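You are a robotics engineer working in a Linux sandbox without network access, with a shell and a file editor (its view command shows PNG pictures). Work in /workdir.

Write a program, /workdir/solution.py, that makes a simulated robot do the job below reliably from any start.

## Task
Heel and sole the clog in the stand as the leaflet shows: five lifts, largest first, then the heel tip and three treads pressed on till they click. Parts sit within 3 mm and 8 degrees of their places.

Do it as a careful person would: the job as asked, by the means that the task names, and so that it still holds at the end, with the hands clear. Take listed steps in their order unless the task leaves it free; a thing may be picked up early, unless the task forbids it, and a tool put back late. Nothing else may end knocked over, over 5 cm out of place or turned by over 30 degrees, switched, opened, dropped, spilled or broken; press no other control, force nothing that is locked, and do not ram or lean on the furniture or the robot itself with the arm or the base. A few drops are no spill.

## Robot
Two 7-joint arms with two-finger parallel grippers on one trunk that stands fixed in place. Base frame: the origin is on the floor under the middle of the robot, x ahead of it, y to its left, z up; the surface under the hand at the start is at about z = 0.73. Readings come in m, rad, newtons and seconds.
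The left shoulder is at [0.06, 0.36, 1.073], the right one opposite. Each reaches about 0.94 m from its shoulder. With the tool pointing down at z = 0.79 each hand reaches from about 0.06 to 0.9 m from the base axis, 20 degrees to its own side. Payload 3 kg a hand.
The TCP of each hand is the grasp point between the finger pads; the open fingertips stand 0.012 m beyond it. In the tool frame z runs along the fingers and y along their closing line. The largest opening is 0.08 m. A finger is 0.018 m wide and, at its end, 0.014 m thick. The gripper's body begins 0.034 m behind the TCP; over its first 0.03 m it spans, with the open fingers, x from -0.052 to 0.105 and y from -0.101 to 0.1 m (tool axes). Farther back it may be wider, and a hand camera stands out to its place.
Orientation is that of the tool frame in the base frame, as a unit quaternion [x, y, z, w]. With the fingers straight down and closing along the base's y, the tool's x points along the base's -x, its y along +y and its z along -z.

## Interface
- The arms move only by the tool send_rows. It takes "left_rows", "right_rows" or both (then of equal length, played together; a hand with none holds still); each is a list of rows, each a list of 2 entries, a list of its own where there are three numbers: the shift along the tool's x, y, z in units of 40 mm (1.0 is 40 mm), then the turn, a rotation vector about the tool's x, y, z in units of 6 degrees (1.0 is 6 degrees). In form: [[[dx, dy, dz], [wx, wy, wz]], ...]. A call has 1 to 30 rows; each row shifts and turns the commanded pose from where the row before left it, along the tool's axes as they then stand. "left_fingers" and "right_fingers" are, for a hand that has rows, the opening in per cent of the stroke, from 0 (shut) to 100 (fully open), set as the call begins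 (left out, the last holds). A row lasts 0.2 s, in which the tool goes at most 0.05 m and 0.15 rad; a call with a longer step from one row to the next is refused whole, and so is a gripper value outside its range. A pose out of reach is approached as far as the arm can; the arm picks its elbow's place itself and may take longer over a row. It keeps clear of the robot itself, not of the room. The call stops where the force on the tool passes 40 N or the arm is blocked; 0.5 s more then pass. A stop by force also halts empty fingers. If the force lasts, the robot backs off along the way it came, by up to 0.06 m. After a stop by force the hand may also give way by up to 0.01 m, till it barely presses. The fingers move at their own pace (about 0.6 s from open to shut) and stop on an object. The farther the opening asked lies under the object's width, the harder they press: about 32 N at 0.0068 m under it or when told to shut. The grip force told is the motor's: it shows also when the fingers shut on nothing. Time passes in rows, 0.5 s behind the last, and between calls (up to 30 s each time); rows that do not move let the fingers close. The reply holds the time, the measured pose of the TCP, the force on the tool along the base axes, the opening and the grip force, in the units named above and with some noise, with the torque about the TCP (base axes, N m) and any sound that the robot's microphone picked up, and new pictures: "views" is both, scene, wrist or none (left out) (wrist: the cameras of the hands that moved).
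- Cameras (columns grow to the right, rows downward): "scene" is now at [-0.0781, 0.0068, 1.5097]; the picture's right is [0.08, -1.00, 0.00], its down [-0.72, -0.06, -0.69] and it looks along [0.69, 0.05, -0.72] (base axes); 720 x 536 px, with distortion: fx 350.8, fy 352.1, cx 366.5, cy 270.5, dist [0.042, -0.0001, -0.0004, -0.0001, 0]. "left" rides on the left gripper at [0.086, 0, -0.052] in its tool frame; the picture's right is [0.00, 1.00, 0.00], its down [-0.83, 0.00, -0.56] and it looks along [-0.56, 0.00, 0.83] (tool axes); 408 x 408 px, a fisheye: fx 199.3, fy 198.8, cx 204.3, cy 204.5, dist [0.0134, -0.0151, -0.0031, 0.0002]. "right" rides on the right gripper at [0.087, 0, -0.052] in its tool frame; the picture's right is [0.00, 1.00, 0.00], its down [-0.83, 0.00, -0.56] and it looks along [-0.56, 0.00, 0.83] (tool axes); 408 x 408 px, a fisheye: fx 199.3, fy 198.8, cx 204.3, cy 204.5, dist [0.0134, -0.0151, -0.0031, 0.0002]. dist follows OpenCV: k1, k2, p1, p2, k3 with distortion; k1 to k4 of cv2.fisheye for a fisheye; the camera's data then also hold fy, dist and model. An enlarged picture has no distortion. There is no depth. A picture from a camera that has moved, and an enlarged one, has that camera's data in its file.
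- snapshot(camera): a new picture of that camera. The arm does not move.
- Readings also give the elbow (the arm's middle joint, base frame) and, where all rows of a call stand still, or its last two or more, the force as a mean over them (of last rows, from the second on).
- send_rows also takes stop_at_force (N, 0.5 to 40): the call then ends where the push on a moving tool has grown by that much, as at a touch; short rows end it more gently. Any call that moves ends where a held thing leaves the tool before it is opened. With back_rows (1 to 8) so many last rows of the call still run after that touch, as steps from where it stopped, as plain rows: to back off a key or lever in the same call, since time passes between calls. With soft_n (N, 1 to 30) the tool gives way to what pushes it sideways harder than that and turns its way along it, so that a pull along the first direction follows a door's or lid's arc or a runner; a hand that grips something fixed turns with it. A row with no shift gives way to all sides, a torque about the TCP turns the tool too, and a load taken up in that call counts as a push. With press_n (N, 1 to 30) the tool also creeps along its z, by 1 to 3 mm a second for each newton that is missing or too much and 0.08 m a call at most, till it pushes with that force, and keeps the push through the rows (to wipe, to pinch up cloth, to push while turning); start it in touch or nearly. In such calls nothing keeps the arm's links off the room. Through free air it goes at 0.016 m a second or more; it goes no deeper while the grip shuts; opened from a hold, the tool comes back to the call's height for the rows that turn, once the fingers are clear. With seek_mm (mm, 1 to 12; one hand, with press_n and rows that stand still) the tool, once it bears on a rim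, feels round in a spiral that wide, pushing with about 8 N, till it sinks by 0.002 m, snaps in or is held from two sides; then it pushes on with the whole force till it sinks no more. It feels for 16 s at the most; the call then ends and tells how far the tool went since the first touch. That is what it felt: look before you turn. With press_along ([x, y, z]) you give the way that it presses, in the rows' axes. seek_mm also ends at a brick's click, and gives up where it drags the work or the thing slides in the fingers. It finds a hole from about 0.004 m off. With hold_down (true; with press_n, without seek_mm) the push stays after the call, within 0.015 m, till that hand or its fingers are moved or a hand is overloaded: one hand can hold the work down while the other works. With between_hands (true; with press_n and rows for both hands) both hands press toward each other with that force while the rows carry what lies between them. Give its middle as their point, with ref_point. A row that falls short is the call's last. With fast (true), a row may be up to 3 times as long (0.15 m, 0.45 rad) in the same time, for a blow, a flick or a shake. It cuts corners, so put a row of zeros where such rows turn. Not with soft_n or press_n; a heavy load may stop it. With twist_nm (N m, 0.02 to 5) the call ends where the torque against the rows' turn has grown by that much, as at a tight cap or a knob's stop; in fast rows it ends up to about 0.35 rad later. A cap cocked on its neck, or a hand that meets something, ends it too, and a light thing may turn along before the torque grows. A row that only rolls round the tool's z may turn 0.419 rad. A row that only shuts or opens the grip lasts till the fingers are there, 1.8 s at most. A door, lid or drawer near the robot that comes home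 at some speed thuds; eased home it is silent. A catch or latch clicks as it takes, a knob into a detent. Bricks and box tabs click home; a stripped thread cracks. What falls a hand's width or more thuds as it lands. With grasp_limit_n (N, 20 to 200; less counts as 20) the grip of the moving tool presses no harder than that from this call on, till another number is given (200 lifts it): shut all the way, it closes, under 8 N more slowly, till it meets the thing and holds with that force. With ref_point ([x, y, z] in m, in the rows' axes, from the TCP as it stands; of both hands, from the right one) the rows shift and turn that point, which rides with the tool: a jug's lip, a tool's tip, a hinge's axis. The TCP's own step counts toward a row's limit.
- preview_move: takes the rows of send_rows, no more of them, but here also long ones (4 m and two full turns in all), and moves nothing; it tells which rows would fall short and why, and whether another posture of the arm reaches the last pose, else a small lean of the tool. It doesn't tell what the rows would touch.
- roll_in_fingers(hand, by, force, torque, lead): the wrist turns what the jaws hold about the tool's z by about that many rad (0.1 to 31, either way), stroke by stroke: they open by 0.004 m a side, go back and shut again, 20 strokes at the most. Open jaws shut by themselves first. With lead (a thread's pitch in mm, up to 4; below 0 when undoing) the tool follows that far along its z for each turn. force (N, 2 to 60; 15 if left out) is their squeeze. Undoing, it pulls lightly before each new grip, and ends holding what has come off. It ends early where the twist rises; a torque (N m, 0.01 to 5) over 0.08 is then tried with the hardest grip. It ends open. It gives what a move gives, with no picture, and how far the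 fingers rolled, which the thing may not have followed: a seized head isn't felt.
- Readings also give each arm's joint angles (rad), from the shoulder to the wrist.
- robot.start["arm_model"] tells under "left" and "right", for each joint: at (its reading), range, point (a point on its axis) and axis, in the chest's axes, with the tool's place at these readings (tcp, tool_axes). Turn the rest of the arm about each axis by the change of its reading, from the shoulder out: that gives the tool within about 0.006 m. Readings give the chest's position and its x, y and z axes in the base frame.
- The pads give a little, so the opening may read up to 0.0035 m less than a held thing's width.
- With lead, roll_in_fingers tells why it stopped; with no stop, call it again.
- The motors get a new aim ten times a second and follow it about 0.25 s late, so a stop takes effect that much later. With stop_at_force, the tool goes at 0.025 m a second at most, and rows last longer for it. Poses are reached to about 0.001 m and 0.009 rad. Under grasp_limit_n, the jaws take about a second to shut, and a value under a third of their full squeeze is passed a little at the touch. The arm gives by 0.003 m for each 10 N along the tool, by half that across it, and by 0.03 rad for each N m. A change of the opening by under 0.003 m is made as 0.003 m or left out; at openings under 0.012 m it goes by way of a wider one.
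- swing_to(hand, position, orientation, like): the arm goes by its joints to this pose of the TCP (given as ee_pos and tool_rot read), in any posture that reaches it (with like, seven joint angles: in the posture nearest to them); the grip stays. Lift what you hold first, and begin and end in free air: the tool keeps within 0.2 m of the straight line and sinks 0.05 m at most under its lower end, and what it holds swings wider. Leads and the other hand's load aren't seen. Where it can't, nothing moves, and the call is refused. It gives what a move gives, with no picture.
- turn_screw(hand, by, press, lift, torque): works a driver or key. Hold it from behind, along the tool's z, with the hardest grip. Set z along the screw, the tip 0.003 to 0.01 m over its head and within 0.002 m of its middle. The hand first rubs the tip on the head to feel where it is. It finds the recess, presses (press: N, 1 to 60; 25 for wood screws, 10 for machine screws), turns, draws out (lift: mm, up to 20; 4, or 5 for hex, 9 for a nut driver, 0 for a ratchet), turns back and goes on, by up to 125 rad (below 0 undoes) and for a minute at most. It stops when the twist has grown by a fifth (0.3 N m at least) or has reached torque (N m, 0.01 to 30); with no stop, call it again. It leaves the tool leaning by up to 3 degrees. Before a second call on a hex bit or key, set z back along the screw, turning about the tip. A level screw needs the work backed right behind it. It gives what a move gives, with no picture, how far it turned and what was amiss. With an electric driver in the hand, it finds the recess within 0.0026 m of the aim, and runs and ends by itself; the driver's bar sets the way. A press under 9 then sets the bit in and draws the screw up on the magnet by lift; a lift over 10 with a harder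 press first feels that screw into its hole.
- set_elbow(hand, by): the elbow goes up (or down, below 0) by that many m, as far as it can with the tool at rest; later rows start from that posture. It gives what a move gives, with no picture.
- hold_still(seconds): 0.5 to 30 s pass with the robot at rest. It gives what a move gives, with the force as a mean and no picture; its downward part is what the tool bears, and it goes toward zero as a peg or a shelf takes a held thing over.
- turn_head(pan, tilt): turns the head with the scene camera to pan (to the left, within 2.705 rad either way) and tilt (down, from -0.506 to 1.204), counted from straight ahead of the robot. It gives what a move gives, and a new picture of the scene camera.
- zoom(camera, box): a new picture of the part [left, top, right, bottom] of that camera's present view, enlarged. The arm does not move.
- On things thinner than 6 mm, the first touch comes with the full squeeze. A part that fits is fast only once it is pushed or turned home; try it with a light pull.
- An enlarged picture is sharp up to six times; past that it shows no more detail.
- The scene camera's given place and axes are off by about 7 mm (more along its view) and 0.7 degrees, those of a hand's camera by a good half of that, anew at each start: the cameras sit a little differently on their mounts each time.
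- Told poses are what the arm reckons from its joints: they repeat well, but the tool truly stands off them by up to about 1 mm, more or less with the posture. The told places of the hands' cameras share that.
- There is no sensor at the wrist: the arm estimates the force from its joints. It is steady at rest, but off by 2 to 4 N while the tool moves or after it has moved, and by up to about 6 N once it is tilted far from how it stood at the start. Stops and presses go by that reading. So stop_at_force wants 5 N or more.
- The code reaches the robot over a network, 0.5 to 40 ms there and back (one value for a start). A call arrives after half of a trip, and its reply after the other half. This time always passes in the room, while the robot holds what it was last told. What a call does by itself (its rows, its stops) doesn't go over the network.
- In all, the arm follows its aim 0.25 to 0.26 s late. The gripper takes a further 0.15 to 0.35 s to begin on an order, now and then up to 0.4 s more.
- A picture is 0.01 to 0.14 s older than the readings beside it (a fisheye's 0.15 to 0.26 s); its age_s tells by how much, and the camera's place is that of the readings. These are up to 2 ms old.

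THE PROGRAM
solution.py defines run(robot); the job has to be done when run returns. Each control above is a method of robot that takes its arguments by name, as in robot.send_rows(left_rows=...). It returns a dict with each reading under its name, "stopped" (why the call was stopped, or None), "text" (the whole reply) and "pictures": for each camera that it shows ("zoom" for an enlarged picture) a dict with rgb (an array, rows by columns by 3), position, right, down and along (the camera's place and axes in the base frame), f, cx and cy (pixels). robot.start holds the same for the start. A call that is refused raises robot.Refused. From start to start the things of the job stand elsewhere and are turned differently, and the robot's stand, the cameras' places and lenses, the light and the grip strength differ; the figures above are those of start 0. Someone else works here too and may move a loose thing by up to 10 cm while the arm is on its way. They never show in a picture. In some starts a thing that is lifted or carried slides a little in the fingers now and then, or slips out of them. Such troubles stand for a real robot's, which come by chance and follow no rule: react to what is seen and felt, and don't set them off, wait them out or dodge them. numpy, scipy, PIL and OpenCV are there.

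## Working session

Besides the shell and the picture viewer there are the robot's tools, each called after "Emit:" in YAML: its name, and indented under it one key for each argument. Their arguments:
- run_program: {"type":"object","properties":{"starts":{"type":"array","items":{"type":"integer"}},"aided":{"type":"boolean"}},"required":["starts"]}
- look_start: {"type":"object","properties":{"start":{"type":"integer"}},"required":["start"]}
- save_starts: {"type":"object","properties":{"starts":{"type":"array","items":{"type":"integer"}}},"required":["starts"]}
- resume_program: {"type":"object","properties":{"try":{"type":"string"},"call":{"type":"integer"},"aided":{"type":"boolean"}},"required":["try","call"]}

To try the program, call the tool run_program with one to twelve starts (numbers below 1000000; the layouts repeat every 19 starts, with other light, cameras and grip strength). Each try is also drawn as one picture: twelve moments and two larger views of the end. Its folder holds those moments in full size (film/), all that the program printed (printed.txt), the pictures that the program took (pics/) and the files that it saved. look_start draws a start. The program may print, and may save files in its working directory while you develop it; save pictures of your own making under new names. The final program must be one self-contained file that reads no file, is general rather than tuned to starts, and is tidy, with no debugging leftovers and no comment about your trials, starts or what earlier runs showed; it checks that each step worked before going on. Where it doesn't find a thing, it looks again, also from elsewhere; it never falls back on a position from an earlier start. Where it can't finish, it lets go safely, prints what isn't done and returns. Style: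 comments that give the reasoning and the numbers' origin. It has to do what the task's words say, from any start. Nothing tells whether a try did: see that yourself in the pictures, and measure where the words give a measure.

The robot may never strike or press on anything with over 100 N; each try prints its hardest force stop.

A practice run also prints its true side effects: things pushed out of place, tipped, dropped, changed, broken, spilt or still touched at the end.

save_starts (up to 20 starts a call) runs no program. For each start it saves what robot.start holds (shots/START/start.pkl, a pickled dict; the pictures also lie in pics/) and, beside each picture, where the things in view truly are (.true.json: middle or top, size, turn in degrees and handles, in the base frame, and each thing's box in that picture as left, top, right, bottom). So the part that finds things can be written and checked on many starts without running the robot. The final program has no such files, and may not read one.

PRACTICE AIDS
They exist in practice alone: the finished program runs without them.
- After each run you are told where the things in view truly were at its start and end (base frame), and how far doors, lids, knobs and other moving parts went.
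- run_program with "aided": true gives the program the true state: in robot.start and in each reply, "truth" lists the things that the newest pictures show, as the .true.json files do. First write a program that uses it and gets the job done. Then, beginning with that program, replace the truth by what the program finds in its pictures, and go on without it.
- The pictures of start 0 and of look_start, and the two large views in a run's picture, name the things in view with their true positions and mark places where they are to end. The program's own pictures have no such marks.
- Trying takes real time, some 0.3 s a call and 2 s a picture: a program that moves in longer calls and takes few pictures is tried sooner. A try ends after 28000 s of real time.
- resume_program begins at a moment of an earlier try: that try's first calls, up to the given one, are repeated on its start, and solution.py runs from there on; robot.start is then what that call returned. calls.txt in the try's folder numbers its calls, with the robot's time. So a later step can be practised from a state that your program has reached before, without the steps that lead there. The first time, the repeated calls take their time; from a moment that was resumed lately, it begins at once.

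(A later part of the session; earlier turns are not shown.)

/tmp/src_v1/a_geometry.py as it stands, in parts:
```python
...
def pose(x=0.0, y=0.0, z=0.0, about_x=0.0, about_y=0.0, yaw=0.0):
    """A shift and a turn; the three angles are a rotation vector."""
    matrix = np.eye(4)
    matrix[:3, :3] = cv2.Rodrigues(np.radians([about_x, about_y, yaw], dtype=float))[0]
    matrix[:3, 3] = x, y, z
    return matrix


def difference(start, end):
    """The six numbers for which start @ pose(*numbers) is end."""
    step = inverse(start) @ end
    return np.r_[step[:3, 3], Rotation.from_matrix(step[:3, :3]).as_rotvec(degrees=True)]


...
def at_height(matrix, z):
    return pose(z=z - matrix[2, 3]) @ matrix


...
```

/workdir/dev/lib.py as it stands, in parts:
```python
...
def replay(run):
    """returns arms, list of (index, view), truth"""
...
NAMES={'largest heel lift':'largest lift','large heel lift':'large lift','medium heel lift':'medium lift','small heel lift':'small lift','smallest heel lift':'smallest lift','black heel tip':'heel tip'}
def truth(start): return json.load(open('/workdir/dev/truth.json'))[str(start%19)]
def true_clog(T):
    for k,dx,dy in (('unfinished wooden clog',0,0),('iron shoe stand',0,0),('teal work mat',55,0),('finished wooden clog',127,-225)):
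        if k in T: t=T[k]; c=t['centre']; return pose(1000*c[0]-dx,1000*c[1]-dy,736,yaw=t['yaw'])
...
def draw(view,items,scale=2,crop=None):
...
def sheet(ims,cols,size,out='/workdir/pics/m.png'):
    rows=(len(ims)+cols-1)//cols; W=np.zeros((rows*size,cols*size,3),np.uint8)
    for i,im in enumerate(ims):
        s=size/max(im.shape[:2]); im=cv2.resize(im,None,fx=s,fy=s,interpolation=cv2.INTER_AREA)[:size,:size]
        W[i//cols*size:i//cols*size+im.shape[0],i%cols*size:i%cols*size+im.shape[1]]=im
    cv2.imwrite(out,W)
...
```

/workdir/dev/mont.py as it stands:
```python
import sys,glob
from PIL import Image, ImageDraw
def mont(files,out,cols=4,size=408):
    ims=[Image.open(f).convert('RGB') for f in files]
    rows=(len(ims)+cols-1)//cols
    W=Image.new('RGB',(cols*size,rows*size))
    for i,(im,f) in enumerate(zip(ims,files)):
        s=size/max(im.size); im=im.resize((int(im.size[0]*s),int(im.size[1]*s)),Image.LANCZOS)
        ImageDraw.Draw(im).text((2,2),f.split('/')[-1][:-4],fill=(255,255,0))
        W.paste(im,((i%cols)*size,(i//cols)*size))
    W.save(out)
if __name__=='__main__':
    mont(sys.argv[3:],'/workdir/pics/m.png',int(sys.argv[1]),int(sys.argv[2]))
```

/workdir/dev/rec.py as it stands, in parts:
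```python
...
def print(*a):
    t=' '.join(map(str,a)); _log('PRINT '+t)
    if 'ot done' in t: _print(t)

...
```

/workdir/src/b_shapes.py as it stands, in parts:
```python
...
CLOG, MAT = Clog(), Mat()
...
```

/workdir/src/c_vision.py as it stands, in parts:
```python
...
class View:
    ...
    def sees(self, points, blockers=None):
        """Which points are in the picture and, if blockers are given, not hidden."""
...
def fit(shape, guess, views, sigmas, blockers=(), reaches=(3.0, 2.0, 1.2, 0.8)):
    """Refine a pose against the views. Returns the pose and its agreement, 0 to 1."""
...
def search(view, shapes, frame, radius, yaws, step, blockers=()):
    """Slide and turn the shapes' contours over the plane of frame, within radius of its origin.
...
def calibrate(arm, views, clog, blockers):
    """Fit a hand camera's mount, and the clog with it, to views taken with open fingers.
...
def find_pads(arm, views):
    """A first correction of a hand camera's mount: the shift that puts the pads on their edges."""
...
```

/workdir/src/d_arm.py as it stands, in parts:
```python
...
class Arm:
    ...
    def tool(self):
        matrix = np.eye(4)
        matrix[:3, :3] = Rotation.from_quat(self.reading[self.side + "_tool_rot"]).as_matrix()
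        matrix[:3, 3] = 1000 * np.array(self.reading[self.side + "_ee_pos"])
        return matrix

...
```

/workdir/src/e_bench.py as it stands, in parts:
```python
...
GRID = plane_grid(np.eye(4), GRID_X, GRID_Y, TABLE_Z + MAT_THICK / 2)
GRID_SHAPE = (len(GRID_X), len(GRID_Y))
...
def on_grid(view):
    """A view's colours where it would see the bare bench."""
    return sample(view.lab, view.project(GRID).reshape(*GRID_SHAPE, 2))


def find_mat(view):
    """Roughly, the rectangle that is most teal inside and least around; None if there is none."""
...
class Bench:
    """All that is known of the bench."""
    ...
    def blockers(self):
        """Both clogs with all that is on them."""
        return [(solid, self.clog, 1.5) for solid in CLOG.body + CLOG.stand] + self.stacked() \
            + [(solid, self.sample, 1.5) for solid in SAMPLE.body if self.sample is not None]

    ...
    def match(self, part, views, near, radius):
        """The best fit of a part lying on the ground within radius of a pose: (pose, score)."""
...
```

```bash
cd /workdir; grep -v -E " (locate|posts|touch|down|seat) " runs/020_start12/log.txt | sed "s/'//g" | cut -c1-190 | head -90
```

```text
[31] inspect toe plate {largest lift: (0.34), large lift: (0.3), medium lift: (0.32), small lift: (0.37), smallest lift: (0.28), heel tip: (0.39), toe plate: (0.92), ball tread: (0.49), fron
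      truth [ 583. -274.  741.] rel [254. -43.   5.] tilt 0
[32] plan toe plate (right, cost, 0, yaw, 90, tilt, 0, 41, 0, ([ 0. ,  0. , 14.6]))
[37] last toe plate (([ 1.35, -1.5 ,  0.65, -0.7 , -0.31,  0.03]), 0.95)
[43] grip toe plate (([ 1.03,  0.36,  0.07, -0.02,  0.37,  0.5 ]), (0.95), 29.4)
   [45] send_rows: stopped= heard=thud
PRINT toe plate: TEST DROP; trying again
[46] LOST  [ 644. -126.  889.]
[60] inspect toe plate {heel tip: (0.28), toe plate: (0.95), ball tread: (0.52), front tread: (0.48)}
      truth [ 631. -181.  741.] rel [161.   5.   5.] tilt 0
[61] plan toe plate (right, cost, 82, yaw, 90, tilt, 20, 37, 0, ([ 0. , 10. , 16.9]))
[65] last toe plate (([ 1.48, -1.36, -0.43, -0.34, -0.35,  0.29]), 0.82)
[71] grip toe plate (([1.03, 1.08, 0.64, 0.56, 0.12, 0.04]), (0.87), 29.4)
[71] setdown toe plate (([450.  , -70.  , 730.19]), 0, 0.0)
[79] inspect toe plate {heel tip: (0.28), toe plate: (0.97), ball tread: (0.5), front tread: (0.48)}
      truth [451. -71. 735.] rel [  51. -174.   -1.] tilt 0
[80] plan toe plate (right, cost, 0, yaw, 90, tilt, 0, 41, 0, ([ 0. , -0. , 14.5]))
[84] last toe plate (([ 0.24, -2.54, -0.62, -0.88, -0.55,  0.13]), 0.93)
   [88] send_rows: stopped=stopped in row 5 (right hand): the held thing left the tool; the commanded pose is now the measured one heard=None
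PRINT toe plate: stopped in row 5 (right hand): the held thing left the tool; the commanded pose is now the measured one; trying again
[89] LOST  [451. -71. 762.]
[102] inspect toe plate {heel tip: (0.31), toe plate: (0.86), ball tread: (0.44), front tread: (0.43)}
      truth [452. -71. 735.] rel [  51. -173.   -1.] tilt 0
[103] plan toe plate (right, cost, 2, yaw, -90, tilt, 0, 41, 0, ([ 0. ,  0. , 14.5]))
[108] last toe plate (([ 0.34,  0.78, -0.31,  0.22,  0.59,  0.09]), 0.95)
[114] grip toe plate (([-1.23, -0.3 ,  0.26, -0.25,  0.65,  0.84]), (0.91), 29.4)
[117] grip toe plate (([ 0.  , -0.34,  0.25, -0.18, -0.27, -0.49]), (0.91), 29.4)
[120] grip toe plate (([ 0.08,  0.42, -0.36,  0.49, -0.19,  0.05]), (0.89), 29.4)
   [125] send_rows: stopped= heard=snap
[131] inspect ball tread {large lift: (0.26), medium lift: (0.28), small lift: (0.26), heel tip: (0.25), ball tread: (0.96), front tread: (0.66)}
      truth [ 544. -360.  740.] rel [340. -80.   5.] tilt 11
[132] plan ball tread (right, cost, 5, yaw, -90, tilt, 0, 41, 0, ([ 0.1,  0.1, 15.3]))
[136] last ball tread (([-1.28,  0.03,  0.74, -0.13, -0.08, -0.02]), 0.71)
[142] grip ball tread (([ 0.23,  0.07, -0.18, -0.13,  0.4 , -0.2 ]), (0.71), 28.2)
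   [144] send_rows: stopped= heard=thud
PRINT ball tread: TEST DROP; trying again
[145] LOST  [580. -83. 890.]
[157] inspect ball tread {largest lift: (0.38), large lift: (0.32), medium lift: (0.31), small lift: (0.28), smallest lift: (0.27), heel tip: (0.31), front tread: (0.25)}
      truth [ 563. -130.  746.] rel [110. -61.  10.] tilt 18
[159] inspect ball tread {largest lift: (0.32), large lift: (0.34), medium lift: (0.42), small lift: (0.35), smallest lift: (0.27), heel tip: (0.33), ball tread: (0.59), front tread: (0.33)}
      truth [ 563. -130.  746.] rel [110. -61.  10.] tilt 18
[187] inspect ball tread {largest lift: (0.41), large lift: (0.41), medium lift: (0.4), small lift: (0.38), smallest lift: (0.37), heel tip: (0.48), ball tread: (0.39), front tread: (0.51)}
      truth [ 563. -130.  746.] rel [110. -63.   9.] tilt 18
[215] inspect ball tread {largest lift: (0.43), large lift: (0.4), medium lift: (0.4), small lift: (0.38), smallest lift: (0.37), heel tip: (0.47), ball tread: (0.38), front tread: (0.46)}
      truth [ 563. -130.  746.] rel [110. -63.   9.] tilt 18
PRINT ball tread GIVEN UP it is not to be seen
[262] inspect front tread {largest lift: (0.43), large lift: (0.45), medium lift: (0.41), small lift: (0.46), smallest lift: (0.5), heel tip: (0.5), ball tread: (0.56), front tread: (0.46)}
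      truth [ 498. -164.  735.] rel [ 175. -155.   -8.] tilt 0
[264] inspect front tread {largest lift: (0.46), large lift: (0.53), medium lift: (0.85), small lift: (0.7), smallest lift: (0.47), heel tip: (0.37), ball tread: (0.28)}
      truth [ 498. -164.  735.] rel [ 175. -155.   -8.] tilt 0
[287] inspect front tread {largest lift: (0.38), large lift: (0.38), medium lift: (0.38), small lift: (0.37), smallest lift: (0.37), heel tip: (0.38), ball tread: (0.3), front tread: (0.32)}
      truth [ 498. -164.  735.] rel [ 151. -129.   -6.] tilt 0
[312] inspect front tread {largest lift: (0.36), large lift: (0.38), medium lift: (0.39), small lift: (0.39), smallest lift: (0.37), heel tip: (0.44), ball tread: (0.32), front tread: (0.32)
      truth [ 498. -164.  735.] rel [ 143. -129.   -2.] tilt 0
[314] inspect front tread {largest lift: (0.37), large lift: (0.39), medium lift: (0.37), small lift: (0.37), smallest lift: (0.32), heel tip: (0.44), ball tread: (0.31), front tread: (0.32)
      truth [ 498. -164.  735.] rel [ 143. -129.   -2.] tilt 0
PRINT front tread GIVEN UP it is not to be seen
[316] inspect largest lift {largest lift: (0.95), large lift: (0.56), medium lift: (0.42), small lift: (0.41), smallest lift: (0.39), heel tip: (0.48)}
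      truth [791. 176. 741.] rel [-197.  164.    6.] tilt 0
[317] plan largest lift (left, cost, 12, yaw, -90, tilt, 10, 66, 0, ([-1.5,  0. , 15.9]))
[322] last largest lift (([ 0.11,  0.24, -0.08,  0.64,  0.54,  0.07]), 0.93)
[328] grip largest lift (([ 0.17,  0.33,  0.95, -0.44,  0.11,  0.07]), (0.99), 54.4)
[330] grip largest lift (([ 0.02,  0.04, -0.03,  0.06,  0.05,  0.04]), (0.98), 54.4)
[333] grip largest lift (([ 0.  ,  0.04,  0.02,  0.  , -0.03, -0.05]), (0.97), 54.4)
[344] inspect large lift {large lift: (0.96), medium lift: (0.54), smallest lift: (0.4), heel tip: (0.27), ball tread: (0.42), front tread: (0.47)}
      truth [587. 289. 741.] rel [-309.  -37.    5.] tilt 0
[345] plan large lift (left, cost, 2, yaw, 180, tilt, 0, 65, 0, ([ 8. ,  0. , 14.5]))
[350] last large lift (([ 0.07,  0.18, -0.43, -3.8 , -0.33, -0.4 ]), 1.0)
[356] grip large lift (([-0.01,  0.16,  0.29,  0.25,  0.04, -0.31]), (1.0), 53.1)
PRINT large lift: TEST DROP; trying again
[359] LOST  [640.  -2. 891.]
[373] inspect large lift {large lift: (0.87), medium lift: (0.72), small lift: (0.56), smallest lift: (0.41), heel tip: (0.44), ball tread: (0.38), front tread: (0.49)}
      truth [644.  20. 797.] rel [-40.  18.  61.] tilt 39
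[374] plan large lift (left, cost, 65, yaw, -145, tilt, 20, 75, 0, ([ 5.4, -2.2, 18.8]))
[378] last large lift (([-0.2 ,  0.25,  0.33,  0.02, -0.03, -0.53]), 0.9)
[384] grip large lift (([ 0.08,  0.09, -0.06,  0.19,  0.1 , -0.16]), (0.97), 62.7)
[384] setdown large lift (([470.  ,  30.  , 729.87]), 0, 0.0)
[392] inspect large lift {large lift: (1.0), medium lift: (0.55), small lift: (0.41), smallest lift: (0.4), heel tip: (0.48), ball tread: (0.42), front tread: (0.45)}
      truth [469.  31. 735.] rel [ -52. -157.   -2.] tilt 0
[393] plan large lift (left, cost, 2, yaw, 180, tilt, 0, 65, 0, ([ 8. ,  0. , 14.5]))
[397] last large lift (([-0.1 ,  0.28, -0.23,  0.16,  0.31, -0.14]), 1.0)
[403] grip large lift (([-0.26, -0.35, -0.11,  0.09,  0.07, -0.3 ]), (1.0), 53.1)
[405] grip large lift (([-0.06, -0.01,  0.08, -0.04,  0.01,  0.04]), (0.99), 53.1)
[408] grip large lift (([-0.  ,  0.  , -0.04, -0.02,  0.03, -0.07]), (1.0), 53.1)
[419] inspect medium lift {medium lift: (1.0), small lift: (0.48), smallest lift: (0.41), heel tip: (0.48), ball tread: (0.27), front tread: (0.27)}
      truth [602. 199. 741.] rel [-220.  -22.    5.] tilt 0
[420] plan medium lift (left, cost, 2, yaw, 180, tilt, 0, 61, 0, ([ 8. ,  0. , 14.5]))
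[424] last medium lift (([-0.36,  0.4 , -0.11,  0.21,  0.53, -0.05]), 1.0)
[430] grip medium lift (([-0.37,  0.69,  0.22,  0.34, -0.48,  1.06]), (1.0), 49.3)
[432] grip medium lift (([ 0.06, -0.01, -0.04, -0.07, -0.04, -0.2 ]), (0.91), 49.3)
```

```bash
cd /workdir; cat > dev/t29.py <<'E'
import sys; sys.path.insert(0,'/workdir/dev')
from lib import *
run=sys.argv[1]; s=int(run.split('start')[1]); c=true_clog(truth(s))
arms,views,calls=replay(run)
wide=[v for v in views[3:] if not v.enlarged and v.arm]
groups=[]
for v in wide:
    if groups and groups[-1][-1].cam==v.cam and v.i-groups[-1][-1].i<5: groups[-1].append(v)
    else: groups.append([v])
for g in groups:
    if g[0].tool[2,3]<1000: continue
    a=g[0].arm; find_pads(a,g); m0=difference(a.told_mount,a.mount)
    cl,sc=calibrate(a,g,c,())
    print(g[0].cam,[v.i for v in g],'open',round(g[0].opening),'pads',m0[:3].round(1),'cal',difference(a.told_mount,a.mount).round(1),'clog',difference(c,cl).round(1),round(sc,2))
E
python3 dev/t29.py 020_start12; python3 dev/mont.py 3 408 runs/020_start12/d15[79]_inspect.jpg runs/020_start12/d187_inspect.jpg runs/020_start12/d26[24]_inspect.jpg runs/020_start12/d287_inspect.jpg
```

```text
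right [5, 7, 9, 12, 14] open 80 pads [ 0.7 -5.2 -3. ] cal [ 0.2 -5.4 -2.6 -0.2  0.4 -0. ] clog [ 0.4 -0.7 -0.2  0.   0.1 -0.2] 0.77
left [18, 20, 22, 25, 27] open 80 pads [ 2.2 -2.2  4.5] cal [ 1.1 -2.7  5.2 -0.2  0.5 -0.1] clog [-0.2  0.4  0.3 -0.   0.1  0. ] 0.81
right [161, 163, 165, 168, 170] open 40 pads [ 0.7 -5.2 -3. ] cal [ 0.  -5.2 -2.9 -0.1  0.4 -0.1] clog [ 0.  -0.6 -0.5 -0.   0.1 -0.1] 0.68
left [174, 176, 178, 181, 183] open 80 pads [ 2.2 -2.2  4.5] cal [ 1.1 -2.7  5.2 -0.2  0.5 -0.1] clog [-0.2  1.   0.6 -0.1 -0.1 -0.1] 0.73
right [189, 191, 193, 196, 198] open 40 pads [ 0.7 -5.2 -3. ] cal [ 0.1 -5.5 -2.7 -0.2  0.4 -0.1] clog [ 0.2 -0.4  0.1  0.   0.  -0.1] 0.67
left [202, 204, 206, 209, 211] open 80 pads [ 2.2 -2.2  4.5] cal [ 1.2 -2.7  5.2 -0.2  0.4 -0. ] clog [-0.4  1.   0.6  0.  -0.1  0.1] 0.74
right [217, 219, 221, 224, 226] open 40 pads [ 0.7 -5.2 -3. ] cal [ 0.  -5.3 -2.8 -0.2  0.4 -0.2] clog [ 0.1 -0.5 -0.3 -0.   0.2 -0. ] 0.67
left [230, 232, 234, 237, 239] open 80 pads [ 2.2 -2.2  4.5] cal [ 1.1 -2.8  5.3 -0.3  0.5 -0.1] clog [ 0.3  0.6  1.1 -0.3 -0.  -0.1] 0.75
right [243, 245, 247, 250, 252] open 40 pads [ 0.7 -5.2 -3. ] cal [ 0.1 -5.2 -2.8 -0.1  0.5 -0. ] clog [ 0.8 -0.9  0.6 -0.1 -0.2 -0. ] 0.72
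left [256, 258, 260] open 80 pads [ 2.2 -2.2  4.5] cal [ 0.8 -2.5  5.  -0.1  0.5 -0.2] clog [-10.    1.8   1.9  -0.    0.   -1.3] 0.73
right [268, 270, 272, 275, 277] open 40 pads [ 0.7 -5.2 -3. ] cal [ 0.2 -5.5 -2.7 -0.3  0.4 -0.1] clog [ 0.3 -0.6  0.5 -0.1 -0.1 -0.1] 0.74
left [281, 283, 285] open 80 pads [ 2.2 -2.2  4.5] cal [ 1.2 -2.6  5.  -0.2  0.3 -0.1] clog [-6.1  1.9  4.9  0.   0.  -0. ] 0.7
right [290, 292, 294, 297, 299] open 40 pads [ 0.7 -5.2 -3. ] cal [-0.1 -5.3 -2.8 -0.2  0.5 -0.2] clog [ 0.7 -0.5  0.6 -0.3 -0.2 -0. ] 0.73
left [303, 305, 307, 310] open 80 pads [ 2.2 -2.2  4.5] cal [ 0.7 -2.7  5.1 -0.2  0.6 -0.2] clog [ 0.5  2.4  0.2 -0.1 -0.  -0. ] 0.69
right [527, 529, 531, 534, 536] open 40 pads [ 0.7 -5.2 -3. ] cal [-0.  -5.5 -2.7 -0.3  0.5 -0.2] clog [ 1.9 -0.7  0.8 -0.2 -0.2  0.1] 0.51
left [540, 542, 544] open 56 pads [ 2.2 -2.2  4.5] cal [ 1.5 -2.9  5.1 -0.3  0.3 -0. ] clog [-6.1 -0.1  5.5  0.  -0.  -0.7] 0.54
```

View /workdir/pics/m.png

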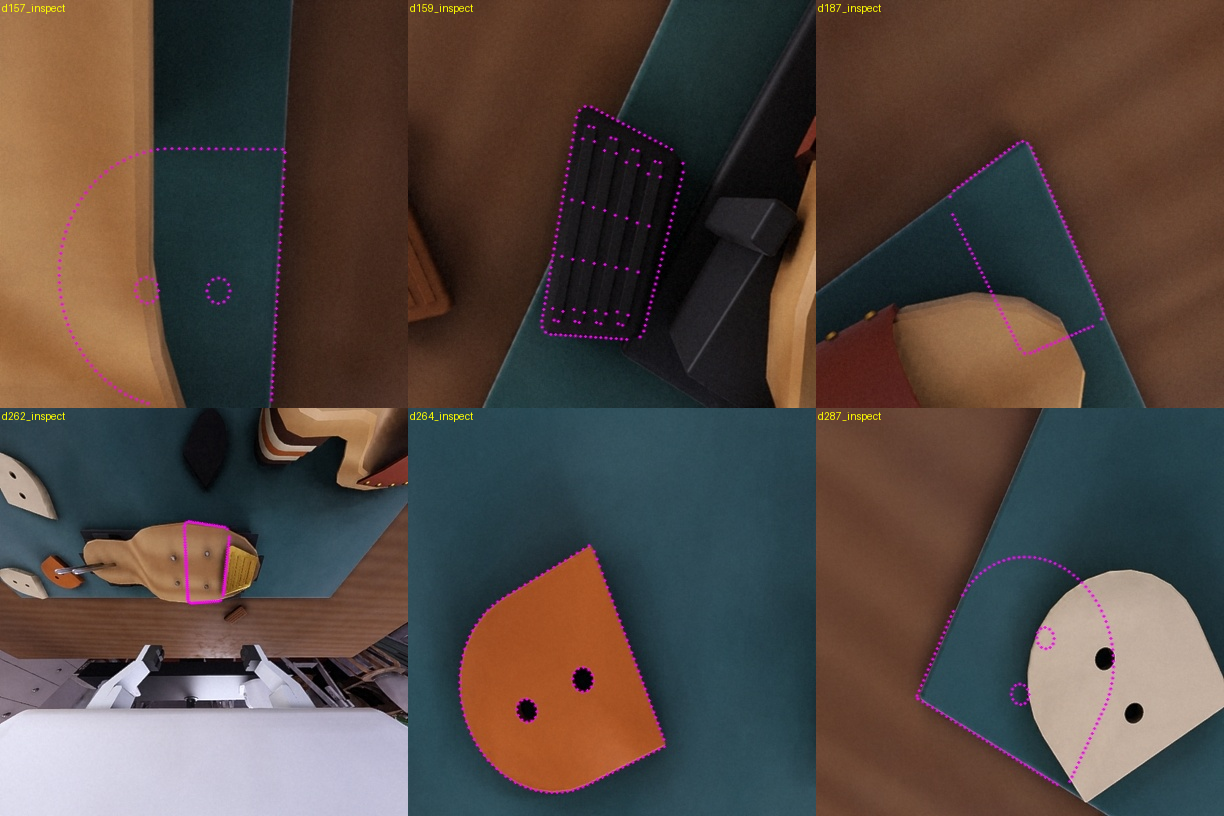

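```bash
cd /workdir; cat > dev/t30.py <<'E'
import sys; sys.path.insert(0,'/workdir/dev')
from lib import *
run=sys.argv[1]; s=int(run.split('start')[1]); c=true_clog(truth(s)); M=pose(*(c[:3,3]+[55,0,0]))
arms,views,calls=replay(run)
wide=[v for v in views[3:] if not v.enlarged and v.arm]
groups=[]
for v in wide:
    if groups and groups[-1][-1].cam==v.cam and v.i-groups[-1][-1].i<5: groups[-1].append(v)
    else: groups.append([v])
groups=[g for g in groups if g[0].tool[2,3]>1000]
for g in groups[:2]: find_pads(g[0].arm,g); calibrate(g[0].arm,g,c,())
b=Bench(); b.clog=c; ims=[]
for r,l in zip(groups[::2],groups[1::2]):
    for v in (l[0],r[0]):
        rough=find_mat(v)
        if rough is None: print(None); continue
        m,sc=fit(MAT,at_height(rough,736),l+r,(20,20,.05,.02,.02,5),b.blockers(),(25,12,6,3,2))
        print(v.cam,v.i,'rough',difference(M,rough)[[0,1,5]].round(),'fit',difference(M,m)[[0,1,5]].round(1),round(sc,2))
    ims.append(draw(l[0],[(MAT,M,(255,0,255))],1))
sheet(ims,4,408)
E
python3 dev/t30.py 020_start12
```

```text
left 18 rough [2. 0. 0.] fit [-0.6 -0.1 -0.1] 0.76
right 5 rough [0. 0. 0.] fit [-0.6 -0.1 -0.1] 0.76
left 174 rough [2. 0. 0.] fit [-0.4 -0.1 -0.1] 0.76
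right 161 rough [0. 0. 0.] fit [-0.4 -0.1 -0.1] 0.76
left 202 rough [2. 0. 0.] fit [-0.2 -0.2 -0.1] 0.75
right 189 rough [0. 0. 0.] fit [-0.2 -0.2 -0.1] 0.75
left 230 rough [ 95. 461. -18.] fit [102.4 448.2 -18.6] 0.1
right 217 rough [0. 0. 0.] fit [-0.2 -0.4 -0.2] 0.71
left 256 rough [ 58. 303. -12.] fit [ 65.3 303.5 -12.5] 0.1
right 243 rough [0. 0. 0.] fit [-1.5 -2.3 -0.2] 0.74
left 281 rough [ 60. 323. -12.] fit [ 66.3 326.2 -12. ] 0.11
right 268 rough [0. 0. 0.] fit [-1.2 -1.5 -0.2] 0.74
left 303 rough [ 66. 339. -15.] fit [ 68.2 330.6 -14. ] 0.12
right 290 rough [0. 0. 0.] fit [-1.  -1.2 -0.3] 0.73
left 540 rough [ 60. 335. -15.] fit [ 67.5 340.1 -13.5] 0.1
right 527 rough [0. 0. 0.] fit [-1.  -2.2 -0.3] 0.76
```

```bash
cd /workdir; cat >> dev/t30.py <<'E'
ims=[]
for g in (groups[1],groups[7]):
    v=g[0]; ims.append(draw(v,[(MAT,M,(255,0,255))],1)); lab=on_grid(v)
    teal=(lab[...,1]<-2)&(lab[...,2]<8)&v.sees(GRID).reshape(GRID_SHAPE)
    im=cv2.cvtColor(lab,cv2.COLOR_Lab2BGR)*255; ims.append(np.ascontiguousarray(im.astype(np.uint8)[::-1,::-1])); ims.append(np.repeat(teal[::-1,::-1,None],3,2).astype(np.uint8)*255)
sheet(ims,3,500)
E
python3 dev/t30.py 020_start12 >/dev/null; ls shots | wc -l
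```

```text
19
```

View /workdir/pics/m.png

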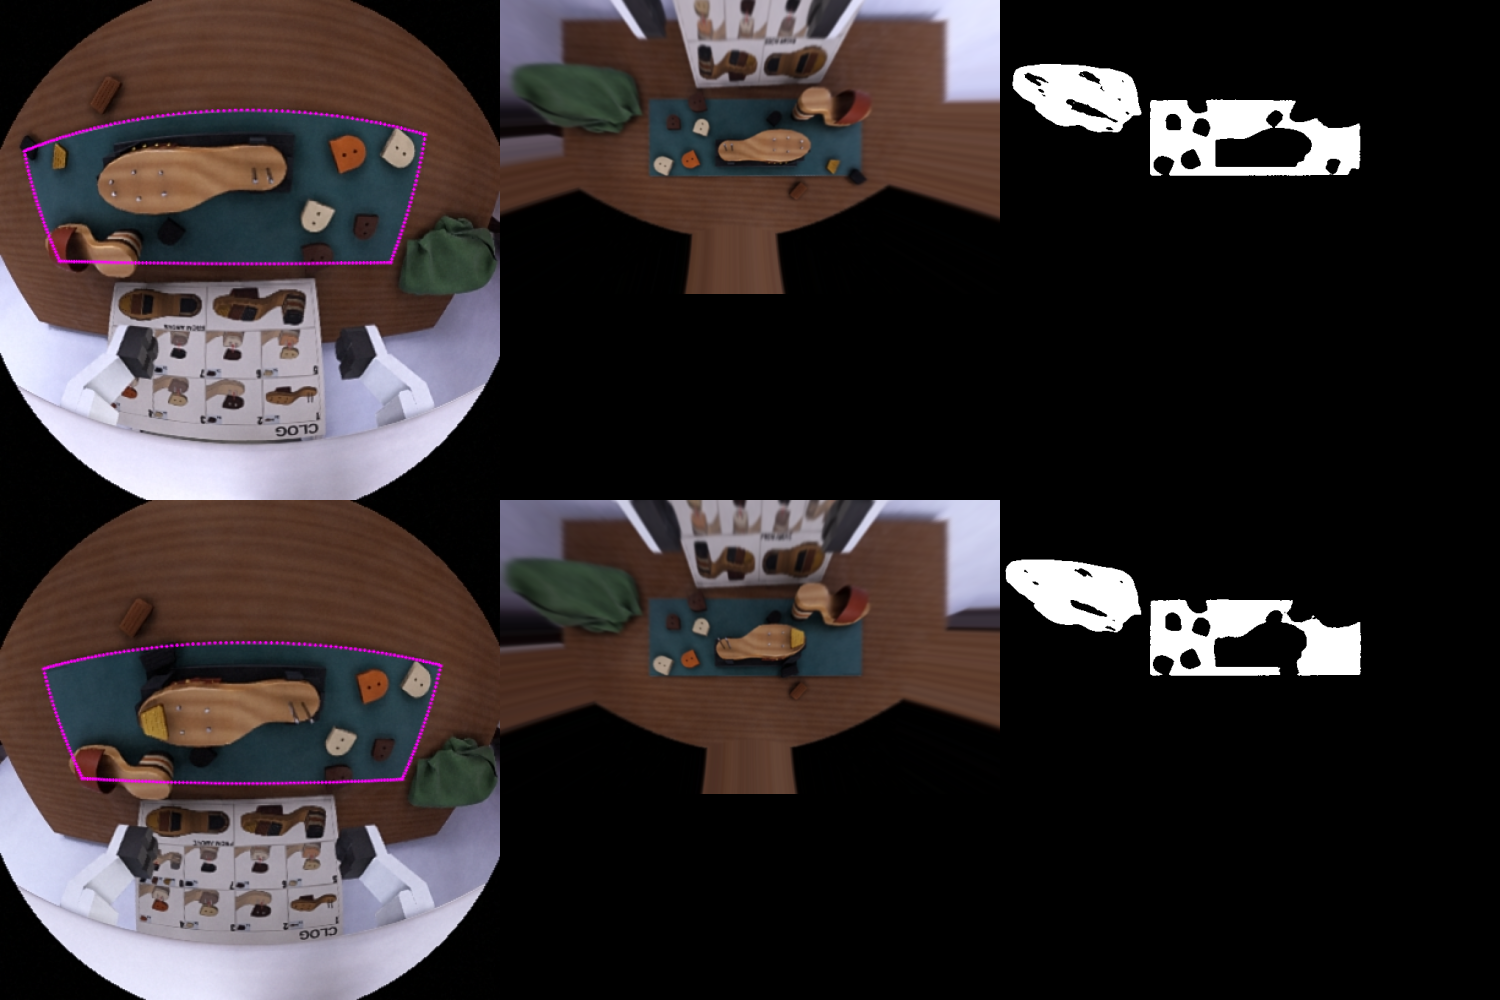

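```bash
cd /workdir; cat > dev/brief.py <<'E'
import sys,re
for l in open(f'/workdir/runs/{sys.argv[1]}/log.txt'):
    m=re.match(r'\s*\[(\d+)\]',l); 
    if m: n=int(m.group(1))
    if len(sys.argv)>2 and not int(sys.argv[2])<=n<=int(sys.argv[3]): continue
    if re.search(r' (locate|posts|touch|down|seat) ',l) or 'thud' in l or 'TEST DROP' in l: continue
    l=l.replace("'",'').replace('; the commanded pose is now the measured one','').replace('send_rows: ','').replace('(','').replace(')','')
    if ' inspect ' in l:
        a,b=l.split('{'); d=sorted(re.findall(r'([a-z][a-z ]+): ([\d.]+)',b),key=lambda x:-float(x[1]))[:2]; print(a,d,end=' '); continue
    m=re.search(r' (grip|last) [a-z ]+\[(.*?)\], ([\d.]+)',l)
    if m and float(m.group(3))>.7 and max(abs(float(x)) for x in m.group(2).split(','))<4: continue
    print(re.sub(r'\s+',' ',re.sub(r'truth \[.*?\] ','',l)).strip()[:170])
E
python3 dev/brief.py 020_start12 431 999; echo; python3 dev/brief.py 020_start15
```

```text
[443] inspect small lift  [('small lift', '1.0'), ('smallest lift', '0.52')] rel [-179. 89. 5.] tilt 0
[444] plan small lift left, cost, 4, yaw, 90, tilt, 0, 60, 0, [ 1.5, 0. , 14.5]
[472] inspect smallest lift  [('smallest lift', '1.0'), ('ball tread', '0.26')] rel [-272. 106. 5.] tilt 0
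[473] plan smallest lift left, cost, 2, yaw, 180, tilt, 0, 53, 0, [ 8. , -0. , 14.5]
[486] LOST [620. 117. 889.]
[499] inspect smallest lift  [('smallest lift', '1.0'), ('front tread', '0.36')] rel [-178. 3. 5.] tilt 180
[500] plan smallest lift left, cost, 12, yaw, -90, tilt, 10, 58, 0, [ 2.5, -0. , 15.9]
[547] inspect heel tip  [('heel tip', '0.8'), ('ball tread', '0.28')] rel [ 68. 117. 1.] tilt 0
[560] plan heel tip left, cost, 78, yaw, -175, tilt, 10, 50, 0, [ 0.3, -0.4, 18.4]
[573] LOST [589. 113. 890.]
[586] inspect heel tip  [('heel tip', '0.71'), ('ball tread', '0.6')] rel [-130. -44. 12.] tilt 35
[587] plan heel tip left, cost, 2, yaw, 180, tilt, 0, 49, 0, [ 8. , -0. , 14.5]
[605] stopped= heard=snap
PRINT Not done: ball tread, front tread

[31] inspect toe plate  [('toe plate', '0.9'), ('ball tread', '0.49')] rel [248. 27. 5.] tilt 0
[32] plan toe plate right, cost, 49, yaw, 40, tilt, 0, 73, 8, [-2.9, 1.9, 14.5]
[45] LOST [ 526. -159. 891.]
[57] inspect toe plate  [('toe plate', '0.93'), ('ball tread', '0.54')] rel [ 155. -124. -2.] tilt 180
[58] plan toe plate right, cost, 4, yaw, -90, tilt, 0, 41, 0, [-0.1, -0. , -6. ]
[84] setdown toe plate [430. , 150. , 730.47], 0, 0.0
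[92] inspect toe plate  [('toe plate', '0.99'), ('ball tread', '0.53')] rel [-219. -145. -2.] tilt 0
[93] plan toe plate left, cost, 0, yaw, 90, tilt, 0, 41, 0, [ 0. , 0. , 14.5]
[114] stopped= heard=snap
[123] inspect ball tread  [('ball tread', '0.85'), ('front tread', '0.66')] rel [ 101. -171. -1.] tilt 0
[124] plan ball tread right, cost, 0, yaw, 90, tilt, 0, 41, 0, [ 0. , -0. , 14.5]
[138] LOST [ 649. -188. 891.]
[150] inspect ball tread  [('front tread', '0.96'), ('ball tread', '0.67')] rel [111. 78. 5.] tilt 180
[153] inspect ball tread  [('front tread', '0.38'), ('heel tip', '0.34')] rel [111. 78. 5.] tilt 180
[155] inspect ball tread  [('front tread', '0.43'), ('ball tread', '0.39')] rel [111. 78. 5.] tilt 180
[157] inspect ball tread  [('front tread', '0.37'), ('ball tread', '0.35')] rel [111. 78. 5.] tilt 180
[159] inspect ball tread  [('ball tread', '0.61'), ('front tread', '0.57')] rel [111. 78. 5.] tilt 180
[161] plan ball tread right, cost, 75, yaw, 0, tilt, 20, 68, 0, [10.6, -0. , 16.9]
[166] last ball tread [ 18.02, 0.16, 6.47, 0.11, -11.99, 0.27], 0.51
PRINT ball tread: it has moved; trying again
[180] inspect ball tread  [('front tread', '0.39'), ('ball tread', '0.34')] rel [111. 78. 5.] tilt 180
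[182] inspect ball tread  [('front tread', '0.43'), ('ball tread', '0.41')] rel [111. 78. 5.] tilt 180
[184] inspect ball tread  [('front tread', '0.36'), ('ball tread', '0.33')] rel [111. 78. 5.] tilt 180
[186] inspect ball tread  [('ball tread', '0.58'), ('front tread', '0.57')] rel [111. 78. 5.] tilt 180
[188] inspect ball tread  [('largest lift', '1.0'), ('large lift', '0.59')] rel [111. 78. 5.] tilt 180
[190] inspect ball tread  [('heel tip', '0.61'), ('large lift', '0.58')] rel [111. 78. 5.] tilt 180
[218] inspect ball tread  [('front tread', '0.36'), ('ball tread', '0.31')] rel [111. 78. 5.] tilt 180
[220] inspect ball tread  [('front tread', '0.38'), ('ball tread', '0.35')] rel [111. 78. 5.] tilt 180
[224] inspect ball tread  [('ball tread', '0.64'), ('heel tip', '0.54')] rel [111. 78. 5.] tilt 180
PRINT ball tread: there is no room for the hand round it; trying again
[236] inspect ball tread  [('large lift', '0.47'), ('heel tip', '0.46')] rel [111. 78. 5.] tilt 180
[239] inspect ball tread  [('heel tip', '0.43'), ('front tread', '0.4')] rel [111. 78. 5.] tilt 180
[241] inspect ball tread  [('ball tread', '0.51'), ('heel tip', '0.47')] rel [111. 78. 5.] tilt 180
[243] inspect ball tread  [('heel tip', '0.37'), ('largest lift', '0.36')] rel [111. 78. 5.] tilt 180
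[245] inspect ball tread  [('heel tip', '0.42'), ('ball tread', '0.36')] rel [111. 78. 5.] tilt 180
[274] inspect ball tread  [('front tread', '0.97'), ('ball tread', '0.67')] rel [110. 78. 5.] tilt 180
[276] inspect ball tread  [('front tread', '0.58'), ('ball tread', '0.54')] rel [110. 78. 5.] tilt 180
[278] inspect ball tread  [('front tread', '0.61'), ('ball tread', '0.59')] rel [110. 78. 5.] tilt 180
[305] inspect ball tread  [('front tread', '0.38'), ('ball tread', '0.37')] rel [110. 78. 4.] tilt 180
[309] inspect ball tread  [('front tread', '0.52'), ('heel tip', '0.48')] rel [110. 78. 4.] tilt 180
[337] inspect ball tread  [('front tread', '0.97'), ('ball tread', '0.68')] rel [111. 78. 5.] tilt 180
[339] inspect ball tread  [('ball tread', '0.49'), ('heel tip', '0.48')] rel [111. 78. 5.] tilt 180
[341] inspect ball tread  [('front tread', '0.59'), ('ball tread', '0.54')] rel [111. 78. 5.] tilt 180
[343] inspect ball tread  [('heel tip', '0.42'), ('medium lift', '0.37')] rel [111. 78. 5.] tilt 180
PRINT ball tread GIVEN UP it is not to be seen
[345] inspect front tread  [('front tread', '0.99'), ('ball tread', '0.69')] rel [347. -90. 2.] tilt 8
[346] plan front tread right, cost, 5, yaw, 0, tilt, 0, 68, 0, [-0.1, 0.2, 16. ]
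[350] last front tread [ 1.53, -1.02, 0.41, -0.65, -1.14, -3.46], 0.11
PRINT front tread: it has moved; trying again
[363] inspect front tread  [('front tread', '1.0'), ('ball tread', '0.7')] rel [ 288. -115. -2.] tilt 0
[364] plan front tread right, cost, 6, yaw, 0, tilt, 10, 68, 0, [ 0. , 0. , 15.9]
[377] LOST [ 607. -113. 890.]
[390] inspect front tread  [('heel tip', '0.39'), ('largest lift', '0.33')] rel [ 98. -2. 105.] tilt 0
[392] inspect front tread  [('heel tip', '0.39'), ('largest lift', '0.31')] rel [ 98. -2. 105.] tilt 0
[394] inspect front tread  [('front tread', '0.5'), ('ball tread', '0.4')] rel [ 98. -2. 105.] tilt 0
[396] inspect front tread  [('front tread', '0.41'), ('ball tread', '0.39')] rel [ 98. -2. 105.] tilt 0
[398] inspect front tread  [('front tread', '0.85'), ('ball tread', '0.59')] rel [ 98. -2. 105.] tilt 0
[399] plan front tread right, cost, 0, yaw, 0, tilt, 0, 68, 0, [-0. , 0. , 14.5]
[410] grip front tread [ 0.38, -0.68, 0.12, -0.77, -0.17, -0.3 ], 0.7, 54.0
[431] stopped= heard=snap
[431] pressed front tread [-0.06, -0.32, -0.28, 0.27, -0.1 , 0.14], True
[437] inspect largest lift  [('largest lift', '1.0'), ('large lift', '0.5')] rel [-208. 87. 5.] tilt 0
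[440] plan largest lift right, cost, 7, yaw, 0, tilt, 0, 69, 0, [ 8. , 0. , 14.5]
[464] inspect large lift  [('large lift', '1.0'), ('medium lift', '0.53')] rel [-333. -70. 4.] tilt 0
[465] plan large lift left, cost, 2, yaw, 180, tilt, 0, 65, 0, [ 8. , 0. , 14.5]
[479] LOST [628. 20. 890.]
[493] inspect large lift  [('large lift', '0.96'), ('medium lift', '0.53')] rel [-123. 73. 5.] tilt 0
[494] plan large lift left, cost, 8, yaw, 180, tilt, 10, 65, 0, [ 8. , 0. , 15.9]
[518] inspect medium lift  [('medium lift', '1.0'), ('small lift', '0.49')] rel [-143. -85. 3.] tilt 10
[519] plan medium lift left, cost, 2, yaw, 180, tilt, 0, 61, 0, [ 8. , -0. , 14.5]
[528] stopped=stopped in row 5 left hand: the held thing left the tool heard=None
PRINT medium lift: stopped in row 5 left hand: the held thing left the tool; trying again
[529] LOST [496. 73. 769.]
[542] inspect medium lift  [('medium lift', '1.0'), ('small lift', '0.48')] rel [-146. -84. 3.] tilt 10
[553] plan medium lift left, cost, 18, yaw, 90, tilt, 10, 62, 0, [ 0.9, 0. , 18.4]
[577] inspect small lift  [('small lift', '1.0'), ('smallest lift', '0.52')] rel [-77. 122. 5.] tilt 0
[578] plan small lift left, cost, 2, yaw, 180, tilt, 0, 57, 0, [ 8. , 0. , 14.5]
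[590] grip small lift [ 0.64, -0.01, -2.8 , -0.21, -4.8 , -0.23], 0.96, 45.0
[604] inspect smallest lift  [('smallest lift', '1.0'), ('ball tread', '0.34')] rel [-324. 136. 5.] tilt 0
[605] plan smallest lift left, cost, 2, yaw, 180, tilt, 0, 53, 0, [ 8. , 0. , 14.5]
[619] LOST [599. 77. 890.]
[631] inspect smallest lift  [('smallest lift', '1.0'), ('ball tread', '0.33')] rel [-187. 34. 5.] tilt 180
[632] plan smallest lift left, cost, 4, yaw, 90, tilt, 0, 58, 0, [ 2.5, 0. , 14.5]
[658] inspect heel tip  [('heel tip', '0.98'), ('ball tread', '0.33')] rel [ 31. 158. 5.] tilt 0
[662] plan heel tip left, cost, 39, yaw, 180, tilt, 10, 77, 16, [ 8. , 0. , 15.9]
[676] LOST [543. -23. 890.]
[690] inspect heel tip  [('heel tip', '1.0')] rel [-73. -81. 4.] tilt 11
[708] plan heel tip left, cost, 27, yaw, 180, tilt, 10, 45, 0, [ 7.6, -0.1, 18.1]
[728] stopped=stopped in row 9 left hand: the force on the tool changed by as much as was asked; the commanded pose now li heard=None
[729] stopped= heard=snap
PRINT Not done: ball tread
```

Emit:
save_starts:
  starts: [19,20,21,22,23,24,25,26,27,28,29,30,31,32,33,34,35,36,37,38]

```text
shots/19: start.pkl, pics/000_scene.true.json, pics/000_right.true.json, pics/000_left.true.json
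shots/20: start.pkl, pics/000_scene.true.json, pics/000_right.true.json, pics/000_left.true.json
shots/21: start.pkl, pics/000_scene.true.json, pics/000_right.true.json, pics/000_left.true.json
shots/22: start.pkl, pics/000_scene.true.json, pics/000_right.true.json, pics/000_left.true.json
shots/23: start.pkl, pics/000_scene.true.json, pics/000_right.true.json, pics/000_left.true.json
shots/24: start.pkl, pics/000_scene.true.json, pics/000_right.true.json, pics/000_left.true.json
shots/25: start.pkl, pics/000_scene.true.json, pics/000_right.true.json, pics/000_left.true.json
shots/26: start.pkl, pics/000_scene.true.json, pics/000_right.true.json, pics/000_left.true.json
shots/27: start.pkl, pics/000_scene.true.json, pics/000_right.true.json, pics/000_left.true.json
shots/28: start.pkl, pics/000_scene.true.json, pics/000_right.true.json, pics/000_left.true.json
shots/29: start.pkl, pics/000_scene.true.json, pics/000_right.true.json, pics/000_left.true.json
shots/30: start.pkl, pics/000_scene.true.json, pics/000_right.true.json, pics/000_left.true.json
shots/31: start.pkl, pics/000_scene.true.json, pics/000_right.true.json, pics/000_left.true.json
shots/32: start.pkl, pics/000_scene.true.json, pics/000_right.true.json, pics/000_left.true.json
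shots/33: start.pkl, pics/000_scene.true.json, pics/000_right.true.json, pics/000_left.true.json
shots/34: start.pkl, pics/000_scene.true.json, pics/000_right.true.json, pics/000_left.true.json
shots/35: start.pkl, pics/000_scene.true.json, pics/000_right.true.json, pics/000_left.true.json
shots/36: start.pkl, pics/000_scene.true.json, pics/000_right.true.json, pics/000_left.true.json
shots/37: start.pkl, pics/000_scene.true.json, pics/000_right.true.json, pics/000_left.true.json
shots/38: start.pkl, pics/000_scene.true.json, pics/000_right.true.json, pics/000_left.true.json
```

```bash
cd /workdir; ls; wc -l src/*.py; cat dev/build.sh; ls runs | tail -20
```

```text
__pycache__
dev
pics
runs
shots
solution.py
src
start0
  127 src/a_geometry.py
  285 src/b_shapes.py
  345 src/c_vision.py
  178 src/d_arm.py
  338 src/e_bench.py
  538 src/f_job.py
 1811 total
#!/bin/bash
# usage: dev/build.sh [final | extra files...]
cd /workdir
if [ "$1" = final ]; then cat src/*.py > solution.py; else cat src/*.py "$@" dev/rec.py > solution.py; fi
python3 -m py_compile solution.py && wc -l solution.py
016_start5
017_start0
017_start1
017_start2
017_start3
018_start10
018_start11
018_start4
018_start5
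018_start6
018_start7
018_start8
018_start9
019_start0
019_start12
019_start16
019_start4
019_start9
020_start12
020_start15
```

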